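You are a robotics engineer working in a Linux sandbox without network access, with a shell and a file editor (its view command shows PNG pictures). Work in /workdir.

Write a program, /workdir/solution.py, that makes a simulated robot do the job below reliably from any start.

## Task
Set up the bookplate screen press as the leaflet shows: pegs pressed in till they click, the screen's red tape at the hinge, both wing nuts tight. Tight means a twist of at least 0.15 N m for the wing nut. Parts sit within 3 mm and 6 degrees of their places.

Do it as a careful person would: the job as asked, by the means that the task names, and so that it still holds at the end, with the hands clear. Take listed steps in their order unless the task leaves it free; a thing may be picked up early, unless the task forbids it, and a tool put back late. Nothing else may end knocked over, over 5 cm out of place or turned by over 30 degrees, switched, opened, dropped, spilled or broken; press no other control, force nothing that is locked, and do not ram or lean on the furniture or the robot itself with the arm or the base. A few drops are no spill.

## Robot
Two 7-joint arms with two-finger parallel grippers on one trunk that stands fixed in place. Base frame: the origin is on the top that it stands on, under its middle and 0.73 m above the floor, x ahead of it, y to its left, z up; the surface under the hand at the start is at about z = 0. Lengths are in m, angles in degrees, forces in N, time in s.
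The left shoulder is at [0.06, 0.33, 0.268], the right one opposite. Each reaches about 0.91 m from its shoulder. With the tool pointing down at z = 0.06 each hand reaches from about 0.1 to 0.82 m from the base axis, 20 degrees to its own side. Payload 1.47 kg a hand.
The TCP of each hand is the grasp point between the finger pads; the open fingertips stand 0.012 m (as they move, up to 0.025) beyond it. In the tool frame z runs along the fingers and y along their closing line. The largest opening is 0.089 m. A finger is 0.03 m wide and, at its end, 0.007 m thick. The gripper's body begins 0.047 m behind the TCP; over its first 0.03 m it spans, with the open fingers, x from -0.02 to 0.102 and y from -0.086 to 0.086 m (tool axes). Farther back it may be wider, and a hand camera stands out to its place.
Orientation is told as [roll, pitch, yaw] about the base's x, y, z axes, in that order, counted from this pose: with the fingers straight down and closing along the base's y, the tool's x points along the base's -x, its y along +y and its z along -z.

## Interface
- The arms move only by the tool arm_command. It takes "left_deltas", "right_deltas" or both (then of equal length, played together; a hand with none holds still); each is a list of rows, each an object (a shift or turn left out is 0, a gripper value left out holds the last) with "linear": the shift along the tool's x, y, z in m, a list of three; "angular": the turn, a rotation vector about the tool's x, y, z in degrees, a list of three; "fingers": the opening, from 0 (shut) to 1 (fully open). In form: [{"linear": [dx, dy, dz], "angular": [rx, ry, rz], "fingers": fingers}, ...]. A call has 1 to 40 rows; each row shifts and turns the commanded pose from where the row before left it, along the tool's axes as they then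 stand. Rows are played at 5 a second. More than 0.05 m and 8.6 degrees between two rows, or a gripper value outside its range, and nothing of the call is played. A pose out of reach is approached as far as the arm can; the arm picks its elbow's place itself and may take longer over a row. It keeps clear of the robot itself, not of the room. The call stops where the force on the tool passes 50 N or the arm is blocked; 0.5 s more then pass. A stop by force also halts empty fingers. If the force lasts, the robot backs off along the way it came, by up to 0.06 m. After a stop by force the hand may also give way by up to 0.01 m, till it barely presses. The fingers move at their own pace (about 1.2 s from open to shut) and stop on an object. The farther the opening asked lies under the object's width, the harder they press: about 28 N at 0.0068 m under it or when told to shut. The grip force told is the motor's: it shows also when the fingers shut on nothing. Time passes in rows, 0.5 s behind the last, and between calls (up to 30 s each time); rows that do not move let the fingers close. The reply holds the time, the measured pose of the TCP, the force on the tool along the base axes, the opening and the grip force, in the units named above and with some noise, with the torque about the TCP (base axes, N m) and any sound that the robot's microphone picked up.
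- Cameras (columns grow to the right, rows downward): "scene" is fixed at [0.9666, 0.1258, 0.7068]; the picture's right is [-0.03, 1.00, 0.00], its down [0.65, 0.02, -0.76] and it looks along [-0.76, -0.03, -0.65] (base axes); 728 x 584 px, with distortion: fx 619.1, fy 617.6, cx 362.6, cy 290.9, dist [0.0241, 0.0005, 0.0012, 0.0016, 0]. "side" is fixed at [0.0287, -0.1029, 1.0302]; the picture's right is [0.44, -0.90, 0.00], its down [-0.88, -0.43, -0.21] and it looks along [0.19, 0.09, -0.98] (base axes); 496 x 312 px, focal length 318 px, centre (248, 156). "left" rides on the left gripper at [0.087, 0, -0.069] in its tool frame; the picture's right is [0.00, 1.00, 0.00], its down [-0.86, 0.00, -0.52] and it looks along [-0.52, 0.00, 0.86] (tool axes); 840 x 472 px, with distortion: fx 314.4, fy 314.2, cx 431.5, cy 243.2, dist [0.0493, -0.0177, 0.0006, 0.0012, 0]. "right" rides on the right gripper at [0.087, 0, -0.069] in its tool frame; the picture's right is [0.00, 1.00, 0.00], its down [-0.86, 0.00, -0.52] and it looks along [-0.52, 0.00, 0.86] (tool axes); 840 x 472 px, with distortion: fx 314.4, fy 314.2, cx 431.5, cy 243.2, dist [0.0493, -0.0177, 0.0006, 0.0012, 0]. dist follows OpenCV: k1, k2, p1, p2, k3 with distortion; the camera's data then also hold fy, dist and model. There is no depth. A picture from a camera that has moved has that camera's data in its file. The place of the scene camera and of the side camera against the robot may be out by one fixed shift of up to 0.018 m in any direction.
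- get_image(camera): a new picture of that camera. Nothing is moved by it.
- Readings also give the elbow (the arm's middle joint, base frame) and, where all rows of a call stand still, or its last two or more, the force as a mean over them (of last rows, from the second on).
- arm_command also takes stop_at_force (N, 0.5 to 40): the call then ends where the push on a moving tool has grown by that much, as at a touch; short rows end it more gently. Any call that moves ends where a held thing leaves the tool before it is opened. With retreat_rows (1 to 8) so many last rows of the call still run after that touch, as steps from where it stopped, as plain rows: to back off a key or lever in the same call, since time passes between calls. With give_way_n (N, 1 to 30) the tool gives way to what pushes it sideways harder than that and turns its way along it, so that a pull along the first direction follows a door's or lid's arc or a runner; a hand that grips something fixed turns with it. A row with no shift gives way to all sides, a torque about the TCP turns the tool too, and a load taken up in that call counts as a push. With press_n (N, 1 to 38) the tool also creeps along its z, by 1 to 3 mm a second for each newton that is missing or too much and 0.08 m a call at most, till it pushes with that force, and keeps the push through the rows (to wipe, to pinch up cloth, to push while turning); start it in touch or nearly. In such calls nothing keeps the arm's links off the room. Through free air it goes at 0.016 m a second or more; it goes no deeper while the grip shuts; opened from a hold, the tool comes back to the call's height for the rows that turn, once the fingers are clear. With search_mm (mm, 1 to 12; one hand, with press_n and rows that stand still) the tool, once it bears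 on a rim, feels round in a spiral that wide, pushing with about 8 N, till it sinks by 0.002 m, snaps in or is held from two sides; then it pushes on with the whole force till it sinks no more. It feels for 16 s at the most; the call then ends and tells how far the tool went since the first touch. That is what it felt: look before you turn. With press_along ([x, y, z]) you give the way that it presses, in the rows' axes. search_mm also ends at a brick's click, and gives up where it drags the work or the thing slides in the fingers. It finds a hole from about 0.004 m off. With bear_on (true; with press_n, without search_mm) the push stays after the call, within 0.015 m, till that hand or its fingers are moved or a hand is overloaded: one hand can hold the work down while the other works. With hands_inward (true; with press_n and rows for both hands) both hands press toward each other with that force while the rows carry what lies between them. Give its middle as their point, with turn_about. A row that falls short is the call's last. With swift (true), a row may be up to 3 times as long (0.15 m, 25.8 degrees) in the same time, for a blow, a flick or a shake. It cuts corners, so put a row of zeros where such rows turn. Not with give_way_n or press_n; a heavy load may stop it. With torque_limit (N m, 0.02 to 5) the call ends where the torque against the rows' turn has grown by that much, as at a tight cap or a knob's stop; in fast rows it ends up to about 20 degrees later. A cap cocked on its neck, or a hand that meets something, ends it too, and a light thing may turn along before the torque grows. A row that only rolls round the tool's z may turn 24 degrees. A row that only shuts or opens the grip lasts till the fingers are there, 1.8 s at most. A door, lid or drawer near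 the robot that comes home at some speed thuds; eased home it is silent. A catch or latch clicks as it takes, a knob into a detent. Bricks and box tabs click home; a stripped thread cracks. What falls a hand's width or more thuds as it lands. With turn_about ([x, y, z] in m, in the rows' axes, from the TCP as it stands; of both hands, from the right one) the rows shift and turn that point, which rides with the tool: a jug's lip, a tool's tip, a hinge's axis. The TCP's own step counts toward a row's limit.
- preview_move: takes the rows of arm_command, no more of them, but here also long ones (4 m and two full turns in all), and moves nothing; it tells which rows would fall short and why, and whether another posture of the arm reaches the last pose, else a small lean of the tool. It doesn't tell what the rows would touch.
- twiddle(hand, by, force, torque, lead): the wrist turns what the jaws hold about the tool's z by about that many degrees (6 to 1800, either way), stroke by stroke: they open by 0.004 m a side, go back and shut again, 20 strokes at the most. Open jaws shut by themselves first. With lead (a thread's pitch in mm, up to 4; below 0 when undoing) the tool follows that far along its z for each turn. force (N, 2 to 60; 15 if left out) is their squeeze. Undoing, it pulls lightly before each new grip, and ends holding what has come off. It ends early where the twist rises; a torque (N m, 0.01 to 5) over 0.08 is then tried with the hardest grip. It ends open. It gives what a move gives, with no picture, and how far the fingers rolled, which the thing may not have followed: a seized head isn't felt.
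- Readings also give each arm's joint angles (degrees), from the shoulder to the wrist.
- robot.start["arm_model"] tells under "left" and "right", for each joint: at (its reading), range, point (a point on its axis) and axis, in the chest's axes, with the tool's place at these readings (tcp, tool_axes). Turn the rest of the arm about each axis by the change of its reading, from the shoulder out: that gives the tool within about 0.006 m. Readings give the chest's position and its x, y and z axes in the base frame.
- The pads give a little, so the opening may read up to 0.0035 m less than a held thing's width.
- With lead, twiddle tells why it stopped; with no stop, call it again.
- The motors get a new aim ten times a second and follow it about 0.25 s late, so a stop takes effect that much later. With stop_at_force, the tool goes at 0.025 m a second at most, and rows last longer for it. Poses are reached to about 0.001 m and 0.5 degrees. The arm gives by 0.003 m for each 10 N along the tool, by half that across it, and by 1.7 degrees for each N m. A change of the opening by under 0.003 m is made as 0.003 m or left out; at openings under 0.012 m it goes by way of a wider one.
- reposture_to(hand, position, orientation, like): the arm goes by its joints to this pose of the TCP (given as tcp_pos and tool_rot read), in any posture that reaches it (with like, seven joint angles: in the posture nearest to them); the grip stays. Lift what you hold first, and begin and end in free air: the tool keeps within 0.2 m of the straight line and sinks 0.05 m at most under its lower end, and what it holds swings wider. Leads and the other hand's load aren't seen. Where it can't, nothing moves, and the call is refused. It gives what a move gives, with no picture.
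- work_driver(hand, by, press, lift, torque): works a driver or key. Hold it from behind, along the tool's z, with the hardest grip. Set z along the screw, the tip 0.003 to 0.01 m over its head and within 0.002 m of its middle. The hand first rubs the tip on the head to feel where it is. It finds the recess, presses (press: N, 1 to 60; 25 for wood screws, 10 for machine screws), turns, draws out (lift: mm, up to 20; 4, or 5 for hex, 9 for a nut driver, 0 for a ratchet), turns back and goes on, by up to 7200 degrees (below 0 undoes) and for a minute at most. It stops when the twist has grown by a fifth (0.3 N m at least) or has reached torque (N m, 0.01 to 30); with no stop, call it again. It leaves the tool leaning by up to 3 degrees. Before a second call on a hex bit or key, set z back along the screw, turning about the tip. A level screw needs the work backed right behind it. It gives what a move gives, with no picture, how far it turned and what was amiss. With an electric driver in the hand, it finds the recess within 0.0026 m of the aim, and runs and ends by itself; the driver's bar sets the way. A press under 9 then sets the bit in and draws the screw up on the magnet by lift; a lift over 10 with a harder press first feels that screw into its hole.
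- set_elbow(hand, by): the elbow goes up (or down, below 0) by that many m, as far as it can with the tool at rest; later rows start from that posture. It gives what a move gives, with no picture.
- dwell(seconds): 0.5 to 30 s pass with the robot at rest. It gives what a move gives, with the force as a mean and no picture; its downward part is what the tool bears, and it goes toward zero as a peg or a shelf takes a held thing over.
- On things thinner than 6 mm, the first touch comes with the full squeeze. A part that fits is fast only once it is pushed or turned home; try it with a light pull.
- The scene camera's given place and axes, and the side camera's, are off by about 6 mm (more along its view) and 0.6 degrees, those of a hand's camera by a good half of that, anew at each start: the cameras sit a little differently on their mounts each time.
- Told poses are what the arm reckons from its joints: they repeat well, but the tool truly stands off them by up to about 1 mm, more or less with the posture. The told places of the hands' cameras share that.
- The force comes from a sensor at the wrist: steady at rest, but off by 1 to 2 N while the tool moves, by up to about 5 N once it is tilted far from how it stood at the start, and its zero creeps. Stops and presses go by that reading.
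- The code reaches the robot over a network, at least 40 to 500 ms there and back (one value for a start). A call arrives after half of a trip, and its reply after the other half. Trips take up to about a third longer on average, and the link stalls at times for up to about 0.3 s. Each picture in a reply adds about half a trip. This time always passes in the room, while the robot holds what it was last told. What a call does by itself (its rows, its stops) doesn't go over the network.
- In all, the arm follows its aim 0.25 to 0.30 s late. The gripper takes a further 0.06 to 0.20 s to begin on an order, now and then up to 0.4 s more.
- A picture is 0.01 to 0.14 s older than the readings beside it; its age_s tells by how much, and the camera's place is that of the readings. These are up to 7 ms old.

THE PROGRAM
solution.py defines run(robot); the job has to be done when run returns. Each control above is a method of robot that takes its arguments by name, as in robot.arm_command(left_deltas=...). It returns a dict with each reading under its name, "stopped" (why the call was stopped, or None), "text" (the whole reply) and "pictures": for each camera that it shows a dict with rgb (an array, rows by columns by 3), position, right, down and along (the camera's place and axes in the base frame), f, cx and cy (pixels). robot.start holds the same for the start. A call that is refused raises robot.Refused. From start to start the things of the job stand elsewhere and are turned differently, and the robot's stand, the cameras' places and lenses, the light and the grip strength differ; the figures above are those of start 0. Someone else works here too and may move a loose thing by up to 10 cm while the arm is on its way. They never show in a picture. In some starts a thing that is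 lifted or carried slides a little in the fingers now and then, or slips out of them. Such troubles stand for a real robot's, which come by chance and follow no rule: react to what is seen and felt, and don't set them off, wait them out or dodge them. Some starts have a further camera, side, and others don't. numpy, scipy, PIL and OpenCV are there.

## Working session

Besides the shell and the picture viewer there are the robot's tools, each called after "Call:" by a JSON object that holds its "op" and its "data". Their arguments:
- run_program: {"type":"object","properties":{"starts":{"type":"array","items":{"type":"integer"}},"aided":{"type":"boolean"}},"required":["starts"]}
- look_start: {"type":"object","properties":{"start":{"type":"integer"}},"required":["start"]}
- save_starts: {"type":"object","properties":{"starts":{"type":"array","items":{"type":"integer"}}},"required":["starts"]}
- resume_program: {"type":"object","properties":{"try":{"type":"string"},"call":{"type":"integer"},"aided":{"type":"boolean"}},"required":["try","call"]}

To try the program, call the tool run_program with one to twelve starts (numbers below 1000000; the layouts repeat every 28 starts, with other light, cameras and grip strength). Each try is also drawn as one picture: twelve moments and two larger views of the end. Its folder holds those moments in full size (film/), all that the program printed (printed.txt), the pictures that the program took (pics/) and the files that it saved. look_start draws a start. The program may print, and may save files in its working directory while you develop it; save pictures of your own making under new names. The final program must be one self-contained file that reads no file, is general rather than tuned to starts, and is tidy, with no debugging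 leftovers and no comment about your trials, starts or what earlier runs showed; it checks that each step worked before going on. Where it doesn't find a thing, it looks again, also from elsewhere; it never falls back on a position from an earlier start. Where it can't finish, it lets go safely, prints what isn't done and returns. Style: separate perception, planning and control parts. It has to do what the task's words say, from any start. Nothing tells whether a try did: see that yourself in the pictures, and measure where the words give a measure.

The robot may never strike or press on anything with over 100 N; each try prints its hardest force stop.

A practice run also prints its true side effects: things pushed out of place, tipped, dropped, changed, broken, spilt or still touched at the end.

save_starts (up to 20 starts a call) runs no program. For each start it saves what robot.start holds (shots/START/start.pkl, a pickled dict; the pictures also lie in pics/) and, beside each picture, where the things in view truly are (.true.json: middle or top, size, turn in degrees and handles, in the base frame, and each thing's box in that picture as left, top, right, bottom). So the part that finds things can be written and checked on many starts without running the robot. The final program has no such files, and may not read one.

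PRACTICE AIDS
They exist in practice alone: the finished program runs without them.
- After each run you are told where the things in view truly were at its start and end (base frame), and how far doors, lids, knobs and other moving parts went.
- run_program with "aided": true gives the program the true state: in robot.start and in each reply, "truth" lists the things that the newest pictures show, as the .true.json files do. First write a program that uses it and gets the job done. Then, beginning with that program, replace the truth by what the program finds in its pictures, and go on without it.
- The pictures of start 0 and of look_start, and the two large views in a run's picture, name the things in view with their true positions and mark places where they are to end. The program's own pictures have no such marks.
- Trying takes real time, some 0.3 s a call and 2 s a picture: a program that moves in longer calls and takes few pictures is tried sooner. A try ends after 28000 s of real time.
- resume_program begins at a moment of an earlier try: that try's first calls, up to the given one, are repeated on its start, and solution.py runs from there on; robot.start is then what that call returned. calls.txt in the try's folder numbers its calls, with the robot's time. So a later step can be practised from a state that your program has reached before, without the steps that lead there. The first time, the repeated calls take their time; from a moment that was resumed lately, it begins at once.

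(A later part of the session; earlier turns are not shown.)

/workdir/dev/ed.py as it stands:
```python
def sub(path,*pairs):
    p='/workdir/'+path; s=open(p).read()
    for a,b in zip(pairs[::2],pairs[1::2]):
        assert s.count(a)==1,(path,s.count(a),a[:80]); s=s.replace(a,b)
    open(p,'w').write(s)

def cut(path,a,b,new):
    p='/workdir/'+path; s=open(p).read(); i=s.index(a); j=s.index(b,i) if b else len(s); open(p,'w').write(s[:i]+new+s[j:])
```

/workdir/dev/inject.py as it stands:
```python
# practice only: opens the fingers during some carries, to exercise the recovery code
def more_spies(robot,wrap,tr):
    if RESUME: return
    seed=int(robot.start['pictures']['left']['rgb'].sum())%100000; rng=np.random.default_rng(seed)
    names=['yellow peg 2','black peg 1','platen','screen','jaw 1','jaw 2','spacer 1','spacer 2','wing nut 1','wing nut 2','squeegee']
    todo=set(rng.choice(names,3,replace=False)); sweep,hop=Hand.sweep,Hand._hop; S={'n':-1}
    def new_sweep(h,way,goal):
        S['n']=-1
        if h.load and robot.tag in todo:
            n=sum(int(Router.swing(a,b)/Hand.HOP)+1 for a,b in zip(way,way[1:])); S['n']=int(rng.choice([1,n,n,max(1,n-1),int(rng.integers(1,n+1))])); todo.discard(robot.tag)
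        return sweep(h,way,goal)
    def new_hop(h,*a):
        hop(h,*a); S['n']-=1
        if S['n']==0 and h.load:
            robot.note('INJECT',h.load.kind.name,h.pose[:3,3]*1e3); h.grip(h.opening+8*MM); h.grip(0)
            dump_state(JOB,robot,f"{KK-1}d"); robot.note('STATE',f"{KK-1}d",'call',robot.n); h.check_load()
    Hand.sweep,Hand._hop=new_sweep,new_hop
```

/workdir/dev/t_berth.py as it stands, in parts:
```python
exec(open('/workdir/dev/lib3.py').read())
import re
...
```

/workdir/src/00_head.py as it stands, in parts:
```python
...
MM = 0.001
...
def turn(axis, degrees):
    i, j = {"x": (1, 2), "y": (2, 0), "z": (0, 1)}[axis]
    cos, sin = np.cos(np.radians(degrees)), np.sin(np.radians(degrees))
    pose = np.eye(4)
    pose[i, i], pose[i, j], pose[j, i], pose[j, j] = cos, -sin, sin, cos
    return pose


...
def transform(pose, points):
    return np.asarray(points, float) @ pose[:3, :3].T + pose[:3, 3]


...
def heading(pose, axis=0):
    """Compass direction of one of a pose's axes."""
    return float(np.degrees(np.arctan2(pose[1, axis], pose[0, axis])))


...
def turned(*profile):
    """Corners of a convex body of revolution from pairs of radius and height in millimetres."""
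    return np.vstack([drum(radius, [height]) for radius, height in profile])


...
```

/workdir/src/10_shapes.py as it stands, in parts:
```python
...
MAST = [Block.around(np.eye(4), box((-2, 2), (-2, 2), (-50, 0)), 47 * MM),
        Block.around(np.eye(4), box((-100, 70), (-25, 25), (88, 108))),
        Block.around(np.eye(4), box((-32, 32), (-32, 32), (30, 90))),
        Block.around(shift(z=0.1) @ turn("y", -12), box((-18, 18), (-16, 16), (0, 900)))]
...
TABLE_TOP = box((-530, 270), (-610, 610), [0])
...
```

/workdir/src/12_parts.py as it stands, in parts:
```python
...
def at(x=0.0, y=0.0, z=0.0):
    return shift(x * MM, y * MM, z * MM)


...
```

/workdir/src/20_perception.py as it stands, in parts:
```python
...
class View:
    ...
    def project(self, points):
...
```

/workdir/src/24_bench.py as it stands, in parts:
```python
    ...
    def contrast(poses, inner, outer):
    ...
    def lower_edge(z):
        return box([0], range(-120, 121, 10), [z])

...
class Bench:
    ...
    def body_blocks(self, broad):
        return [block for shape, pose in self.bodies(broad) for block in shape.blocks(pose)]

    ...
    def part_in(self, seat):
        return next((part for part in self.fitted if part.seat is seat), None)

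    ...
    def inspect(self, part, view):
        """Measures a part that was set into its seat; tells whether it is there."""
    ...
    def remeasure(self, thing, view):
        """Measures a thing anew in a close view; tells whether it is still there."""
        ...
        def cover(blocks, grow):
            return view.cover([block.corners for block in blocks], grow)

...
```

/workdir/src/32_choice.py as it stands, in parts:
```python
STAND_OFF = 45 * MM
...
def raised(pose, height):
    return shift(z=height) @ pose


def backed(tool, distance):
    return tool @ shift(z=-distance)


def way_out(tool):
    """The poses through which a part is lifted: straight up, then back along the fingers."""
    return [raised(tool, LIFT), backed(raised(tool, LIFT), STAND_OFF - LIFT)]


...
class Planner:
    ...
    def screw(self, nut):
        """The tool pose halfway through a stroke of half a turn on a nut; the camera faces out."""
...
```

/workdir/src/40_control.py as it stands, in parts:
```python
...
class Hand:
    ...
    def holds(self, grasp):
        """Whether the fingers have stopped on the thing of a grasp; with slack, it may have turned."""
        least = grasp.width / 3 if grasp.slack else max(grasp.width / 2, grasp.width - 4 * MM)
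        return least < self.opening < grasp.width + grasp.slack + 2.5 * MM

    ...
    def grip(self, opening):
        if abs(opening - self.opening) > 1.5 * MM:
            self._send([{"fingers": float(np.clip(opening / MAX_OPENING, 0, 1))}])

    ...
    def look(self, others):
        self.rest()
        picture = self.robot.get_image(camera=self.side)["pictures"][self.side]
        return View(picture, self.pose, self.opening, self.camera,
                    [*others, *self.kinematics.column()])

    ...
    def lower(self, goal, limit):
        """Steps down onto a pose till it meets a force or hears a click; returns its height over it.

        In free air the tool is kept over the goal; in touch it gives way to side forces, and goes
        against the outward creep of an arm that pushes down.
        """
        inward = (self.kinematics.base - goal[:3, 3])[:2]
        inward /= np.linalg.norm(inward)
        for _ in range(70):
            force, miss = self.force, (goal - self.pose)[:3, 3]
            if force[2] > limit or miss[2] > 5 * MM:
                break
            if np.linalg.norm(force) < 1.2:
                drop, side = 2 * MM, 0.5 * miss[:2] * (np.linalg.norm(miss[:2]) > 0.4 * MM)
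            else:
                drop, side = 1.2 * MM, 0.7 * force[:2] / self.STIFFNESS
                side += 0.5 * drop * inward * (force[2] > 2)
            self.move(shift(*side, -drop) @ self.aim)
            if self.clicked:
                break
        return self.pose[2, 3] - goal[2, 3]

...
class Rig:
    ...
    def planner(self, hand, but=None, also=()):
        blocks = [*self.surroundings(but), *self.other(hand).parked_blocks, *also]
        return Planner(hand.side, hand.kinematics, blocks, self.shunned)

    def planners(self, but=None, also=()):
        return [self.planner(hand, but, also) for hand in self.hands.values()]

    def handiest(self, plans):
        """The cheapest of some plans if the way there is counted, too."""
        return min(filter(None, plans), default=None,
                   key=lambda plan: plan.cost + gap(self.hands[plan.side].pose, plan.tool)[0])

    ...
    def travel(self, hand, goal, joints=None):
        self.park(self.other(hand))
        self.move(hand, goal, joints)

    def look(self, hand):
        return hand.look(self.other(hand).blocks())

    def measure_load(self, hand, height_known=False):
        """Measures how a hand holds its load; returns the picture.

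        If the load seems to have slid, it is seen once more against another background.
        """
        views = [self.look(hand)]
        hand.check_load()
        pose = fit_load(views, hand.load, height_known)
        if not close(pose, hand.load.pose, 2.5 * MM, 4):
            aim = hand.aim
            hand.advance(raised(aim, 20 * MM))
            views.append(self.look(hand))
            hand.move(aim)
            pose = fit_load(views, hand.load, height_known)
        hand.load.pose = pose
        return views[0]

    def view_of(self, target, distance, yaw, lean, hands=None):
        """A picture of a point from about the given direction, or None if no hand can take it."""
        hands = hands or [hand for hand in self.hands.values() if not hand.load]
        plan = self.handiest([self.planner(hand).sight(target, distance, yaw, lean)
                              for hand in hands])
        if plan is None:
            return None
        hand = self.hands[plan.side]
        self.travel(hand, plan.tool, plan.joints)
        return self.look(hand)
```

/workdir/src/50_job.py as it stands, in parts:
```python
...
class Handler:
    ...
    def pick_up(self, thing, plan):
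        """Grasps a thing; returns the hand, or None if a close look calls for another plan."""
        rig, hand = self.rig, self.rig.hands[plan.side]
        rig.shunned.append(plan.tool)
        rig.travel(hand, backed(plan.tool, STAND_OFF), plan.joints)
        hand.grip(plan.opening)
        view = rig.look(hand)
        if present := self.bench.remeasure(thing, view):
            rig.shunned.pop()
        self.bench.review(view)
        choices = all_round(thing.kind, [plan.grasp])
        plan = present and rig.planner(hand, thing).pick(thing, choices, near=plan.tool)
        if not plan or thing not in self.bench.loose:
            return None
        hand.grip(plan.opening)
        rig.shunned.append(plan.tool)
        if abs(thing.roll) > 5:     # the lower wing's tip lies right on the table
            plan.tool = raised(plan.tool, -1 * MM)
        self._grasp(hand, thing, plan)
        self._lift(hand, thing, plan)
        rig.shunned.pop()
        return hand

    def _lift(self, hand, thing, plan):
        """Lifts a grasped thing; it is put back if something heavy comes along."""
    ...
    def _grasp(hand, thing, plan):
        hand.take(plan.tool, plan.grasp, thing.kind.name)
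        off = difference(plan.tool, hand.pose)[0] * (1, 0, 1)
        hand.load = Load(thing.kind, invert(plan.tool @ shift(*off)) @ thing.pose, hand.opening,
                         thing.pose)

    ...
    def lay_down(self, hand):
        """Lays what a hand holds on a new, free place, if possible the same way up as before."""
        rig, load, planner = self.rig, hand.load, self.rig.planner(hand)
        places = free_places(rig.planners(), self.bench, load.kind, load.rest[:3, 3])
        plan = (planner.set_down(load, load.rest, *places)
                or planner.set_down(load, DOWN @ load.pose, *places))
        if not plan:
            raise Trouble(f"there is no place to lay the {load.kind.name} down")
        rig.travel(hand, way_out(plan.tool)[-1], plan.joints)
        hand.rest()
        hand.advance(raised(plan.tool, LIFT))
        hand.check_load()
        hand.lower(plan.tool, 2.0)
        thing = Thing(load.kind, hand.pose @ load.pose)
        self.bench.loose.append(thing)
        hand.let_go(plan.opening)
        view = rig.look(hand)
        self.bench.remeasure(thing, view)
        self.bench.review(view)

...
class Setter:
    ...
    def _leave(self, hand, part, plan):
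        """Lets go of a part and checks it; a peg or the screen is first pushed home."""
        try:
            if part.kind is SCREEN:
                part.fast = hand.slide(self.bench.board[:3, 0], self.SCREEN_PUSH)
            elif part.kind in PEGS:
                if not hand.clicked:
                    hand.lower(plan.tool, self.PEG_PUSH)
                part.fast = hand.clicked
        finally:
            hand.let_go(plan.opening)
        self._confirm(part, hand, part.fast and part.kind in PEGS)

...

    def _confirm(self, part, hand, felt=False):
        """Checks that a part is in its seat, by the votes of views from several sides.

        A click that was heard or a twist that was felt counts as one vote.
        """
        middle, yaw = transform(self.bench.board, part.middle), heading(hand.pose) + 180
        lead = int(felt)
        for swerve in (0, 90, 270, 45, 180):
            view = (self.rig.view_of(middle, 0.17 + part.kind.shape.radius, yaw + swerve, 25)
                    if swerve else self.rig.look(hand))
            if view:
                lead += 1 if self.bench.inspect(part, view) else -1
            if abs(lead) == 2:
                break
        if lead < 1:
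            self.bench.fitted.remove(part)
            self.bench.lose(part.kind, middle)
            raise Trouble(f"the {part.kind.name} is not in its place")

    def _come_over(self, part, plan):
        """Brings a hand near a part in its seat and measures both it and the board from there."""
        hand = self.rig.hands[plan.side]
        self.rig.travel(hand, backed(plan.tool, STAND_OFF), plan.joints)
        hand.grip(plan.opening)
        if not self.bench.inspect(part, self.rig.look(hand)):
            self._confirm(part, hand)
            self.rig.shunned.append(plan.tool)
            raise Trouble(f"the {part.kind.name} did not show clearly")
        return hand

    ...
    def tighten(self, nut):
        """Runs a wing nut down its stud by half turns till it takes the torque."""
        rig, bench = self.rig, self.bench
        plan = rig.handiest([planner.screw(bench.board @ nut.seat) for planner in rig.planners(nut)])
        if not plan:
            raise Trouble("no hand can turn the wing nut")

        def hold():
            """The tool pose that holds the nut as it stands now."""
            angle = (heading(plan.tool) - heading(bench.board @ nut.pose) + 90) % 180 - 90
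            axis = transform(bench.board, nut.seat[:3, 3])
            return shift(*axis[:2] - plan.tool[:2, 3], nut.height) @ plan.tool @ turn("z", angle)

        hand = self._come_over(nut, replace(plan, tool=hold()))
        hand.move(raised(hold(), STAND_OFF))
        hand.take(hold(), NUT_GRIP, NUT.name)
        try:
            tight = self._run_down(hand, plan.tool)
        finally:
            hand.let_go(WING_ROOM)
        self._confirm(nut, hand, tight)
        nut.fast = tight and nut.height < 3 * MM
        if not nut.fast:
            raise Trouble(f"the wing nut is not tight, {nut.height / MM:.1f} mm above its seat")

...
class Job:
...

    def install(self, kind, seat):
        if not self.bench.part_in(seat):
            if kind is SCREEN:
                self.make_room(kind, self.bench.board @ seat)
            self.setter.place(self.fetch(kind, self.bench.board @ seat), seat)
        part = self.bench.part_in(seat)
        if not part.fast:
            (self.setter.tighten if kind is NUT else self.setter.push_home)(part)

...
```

```bash
cd /workdir && cat > /tmp/e.py <<'E'
import sys; sys.path.insert(0,'/workdir/dev')
from ed import sub
sub('src/40_control.py',
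'''    def handiest(self, plans):''','''    @contextmanager
    def risking(self, tool):
        """Shuns a tool pose from now on if what is done with it fails."""
        self.shunned.append(tool)
        yield
        self.shunned.pop()

    def handiest(self, plans):''',
'''        self.travel(hand, plan.tool, plan.joints)
        return self.look(hand)''','''        with self.risking(plan.tool):
            self.travel(hand, plan.tool, plan.joints)
        return self.look(hand)''',
'"""Whether the fingers have stopped on the thing of a grasp; with slack, it may have turned."""',
'"""Whether the fingers have stopped on a grasp\'s thing; with slack, it may have turned."""',
'"""Steps down onto a pose till it meets a force or hears a click; returns its height over it.',
'"""Steps down onto a pose till a force or a click stops it; returns its height over it.')
sub('src/50_job.py',
'''        rig.shunned.append(plan.tool)
        rig.travel(hand, backed(plan.tool, STAND_OFF), plan.joints)
        hand.grip(plan.opening)
        view = rig.look(hand)
        if present := self.bench.remeasure(thing, view):
            rig.shunned.pop()
''','''        view = rig.approach(plan)
        if not (present := self.bench.remeasure(thing, view)):
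            rig.shunned.append(plan.tool)
''',
'''        rig.shunned.append(plan.tool)
        if abs(thing.roll) > 5:     # the lower wing's tip lies right on the table
            plan.tool = raised(plan.tool, -1 * MM)
        self._grasp(hand, thing, plan)
        self._lift(hand, thing, plan)
        rig.shunned.pop()
''','''        if abs(thing.roll) > 5:     # the lower wing's tip lies right on the table
            plan.tool = raised(plan.tool, -1 * MM)
        with rig.risking(plan.tool):
            self._grasp(hand, thing, plan)
            self._lift(hand, thing, plan)
''',
'''        rig.travel(hand, way_out(plan.tool)[-1], plan.joints)
''','''        with rig.risking(plan.tool):
            rig.travel(hand, way_out(plan.tool)[-1], plan.joints)
''',
'''        self.rig.travel(hand, backed(plan.tool, STAND_OFF), plan.joints)
        hand.grip(plan.opening)
        if not self.bench.inspect(part, self.rig.look(hand)):
''','''        if not self.bench.inspect(part, self.rig.approach(plan)):
''',
'''    def _confirm(self, part, hand, felt=False):
        """Checks that a part is in its seat, by the votes of views from several sides.

        A click that was heard or a twist that was felt counts as one vote.
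        """
        middle, yaw = transform(self.bench.board, part.middle), heading(hand.pose) + 180
        lead = int(felt)
        for swerve in (0, 90, 270, 45, 180):
            view = (self.rig.view_of(middle, 0.17 + part.kind.shape.radius, yaw + swerve, 25)
                    if swerve else self.rig.look(hand))
''','''    def confirm(self, part, hand=None, felt=False):
        """Checks that a part is in its seat, by the votes of views from several sides.

        A hand that is over it takes the first view. A click or a firm twist counts as one vote.
        """
        middle, lead = transform(self.bench.board, part.middle), int(felt)
        yaw = heading(hand.pose) + 180 if hand else 0
        for swerve in (0, 90, 270, 45, 180):
            if hand and not swerve:
                view = self.rig.look(hand)
            else:
                view = self.rig.view_of(middle, 0.17 + part.kind.shape.radius, yaw + swerve, 25)
''',
'''    def install(self, kind, seat):
        if not self.bench.part_in(seat):
''','''    def install(self, kind, seat):
        """Sets a part into a seat and makes it fast, going on from where a try broke off."""
        if part := self.bench.part_in(seat):
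            self.setter.confirm(part)
        else:
''',
'''        plan = rig.handiest([planner.screw(bench.board @ nut.seat) for planner in rig.planners(nut)])''',
'''        plan = rig.handiest(planner.screw(bench.board @ nut.seat) for planner in rig.planners(nut))''')
sub('src/40_control.py','''    def measure_load(self, hand, height_known=False):''','''    def approach(self, plan):
        """Brings the opened fingers before a planned grasp; returns the picture from there."""
        hand = self.hands[plan.side]
        with self.risking(plan.tool):
            self.travel(hand, backed(plan.tool, STAND_OFF), plan.joints)
        hand.grip(plan.opening)
        return self.look(hand)

    def measure_load(self, hand, height_known=False):''')
E
python3 /tmp/e.py; sed -i 's/self\._confirm(/self.confirm(/' src/50_job.py; sed -n 1,40p src/00_head.py; awk 'length>100{print FILENAME": "FNR; print; getline; print}' src/*.py
```

```text
"""Sets up the bookplate screen press in the order of its leaflet.

The file has five parts: geometry and dimensions, perception, planning, control and the job.
Lengths are in metres, angles in degrees, forces in newtons; a pose is a 4 x 4 matrix.
"""
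import copy
import itertools
from dataclasses import dataclass, field, replace
from functools import cached_property, lru_cache, partial

import cv2
import numpy as np
from scipy.optimize import least_squares
from scipy.spatial import ConvexHull
from scipy.spatial.transform import Rotation


class Trouble(Exception):
    """A step did not work out."""


# ======================================================================================
# Geometry
# ======================================================================================

MM = 0.001


def rigid(rotation=np.eye(3), position=(0, 0, 0)):
    pose = np.eye(4)
    pose[:3, :3], pose[:3, 3] = rotation, position
    return pose


def shift(x=0.0, y=0.0, z=0.0):
    return rigid(position=(x, y, z))


def turn(axis, degrees):
    i, j = {"x": (1, 2), "y": (2, 0), "z": (0, 1)}[axis]
src/12_parts.py: 42
    spreads:  how far it may lie off a guess at such a pose, along (mm) and about (degrees) each axis
    clarity:  the least match of its outline that is believed
src/22_fit.py: 33
        return cv2.polylines(np.zeros(self.view.rgb.shape[:2], np.uint8), np.int32(lines * 8), False,
                             1, thickness=5, shift=3)
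src/22_fit.py: 88
        moved = self.view.project([transform(pose, self.shape.points[self.drawn]) for pose in tries])
        offsets, clear = self.edge_offsets(reach)
src/24_bench.py: 24
    pose = contrast([board @ at(x) @ turn("z", yaw) for x in range(40, 110) for yaw in range(-5, 6)],
                    lower_edge(3), lower_edge(-2))
src/24_bench.py: 378
        mask = (np.uint8(mask) & np.uint8(view.free) & view.cover([transform(self.table, TABLE_TOP)])
                & (1 - cover(MAST + self.leaflet + view.robot + self.body_blocks(False), 3)))
src/24_bench.py: 390
        """The unexplained patches of about the right size: rank, misfit, place and floor of each."""
        mask = cv2.morphologyEx(self._unexplained(kind, view, by_colour, atop), cv2.MORPH_CLOSE,
src/24_bench.py: 404
                    place, misfit = place + nearer * (view.eye - place), abs(size * (1 - nearer) - 1)
                    if (distance := np.linalg.norm(view.eye - place)) < 0.62:
src/24_bench.py: 409
        """The level on which a thing lies that is seen from an eye as if at a place on the table."""
        levels = np.arange(60, -1, -2) * MM
```

```bash
cd /workdir && cat > /tmp/e.py <<'E'
import sys; sys.path.insert(0,'/workdir/dev')
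from ed import sub
sub('src/00_head.py','import itertools\n','import itertools\nfrom contextlib import contextmanager\n')
sub('src/12_parts.py','how far it may lie off a guess at such a pose, along','how far it may lie off a guessed pose, along')
sub('src/22_fit.py','''        return cv2.polylines(np.zeros(self.view.rgb.shape[:2], np.uint8), np.int32(lines * 8), False,
                             1, thickness=5, shift=3)''','''        return cv2.polylines(np.zeros(self.view.rgb.shape[:2], np.uint8), np.int32(lines * 8),
                             False, 1, thickness=5, shift=3)''',
'''        moved = self.view.project([transform(pose, self.shape.points[self.drawn]) for pose in tries])''',
'''        points = self.shape.points[self.drawn]
        moved = self.view.project([transform(pose, points) for pose in tries])''')
sub('src/24_bench.py','''    pose = contrast([board @ at(x) @ turn("z", yaw) for x in range(40, 110) for yaw in range(-5, 6)],
                    lower_edge(3), lower_edge(-2))''','''    pose = contrast([board @ at(x) @ turn("z", yaw) for x in range(40, 110)
                     for yaw in range(-5, 6)], lower_edge(3), lower_edge(-2))''',
'''        mask = (np.uint8(mask) & np.uint8(view.free) & view.cover([transform(self.table, TABLE_TOP)])
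                & (1 - cover(MAST + self.leaflet + view.robot + self.body_blocks(False), 3)))''',
'''        mask = np.uint8(mask) & np.uint8(view.free) & view.cover([transform(self.table, TABLE_TOP)])
        mask &= 1 - cover(MAST + self.leaflet + view.robot + self.body_blocks(False), 3)''',
'The unexplained patches of about the right size: rank, misfit, place and floor of each.','Rank, misfit, place and floor of each unexplained patch of about the right size.',
'''                    place, misfit = place + nearer * (view.eye - place), abs(size * (1 - nearer) - 1)
''','''                    place += nearer * (view.eye - place)
                    misfit = abs(size * (1 - nearer) - 1)
''',
'The level on which a thing lies that is seen from an eye as if at a place on the table.','The level on which a thing lies that an eye sees as if at a place on the table.')
E
python3 /tmp/e.py; dev/mk.sh - 99 dev/inject.py; cp -r src old/src_ctx10c
```

```text
undefined self in top
undefined points in top
undefined enters in top
undefined leaves in top
no attribute part.tolist 2046
```

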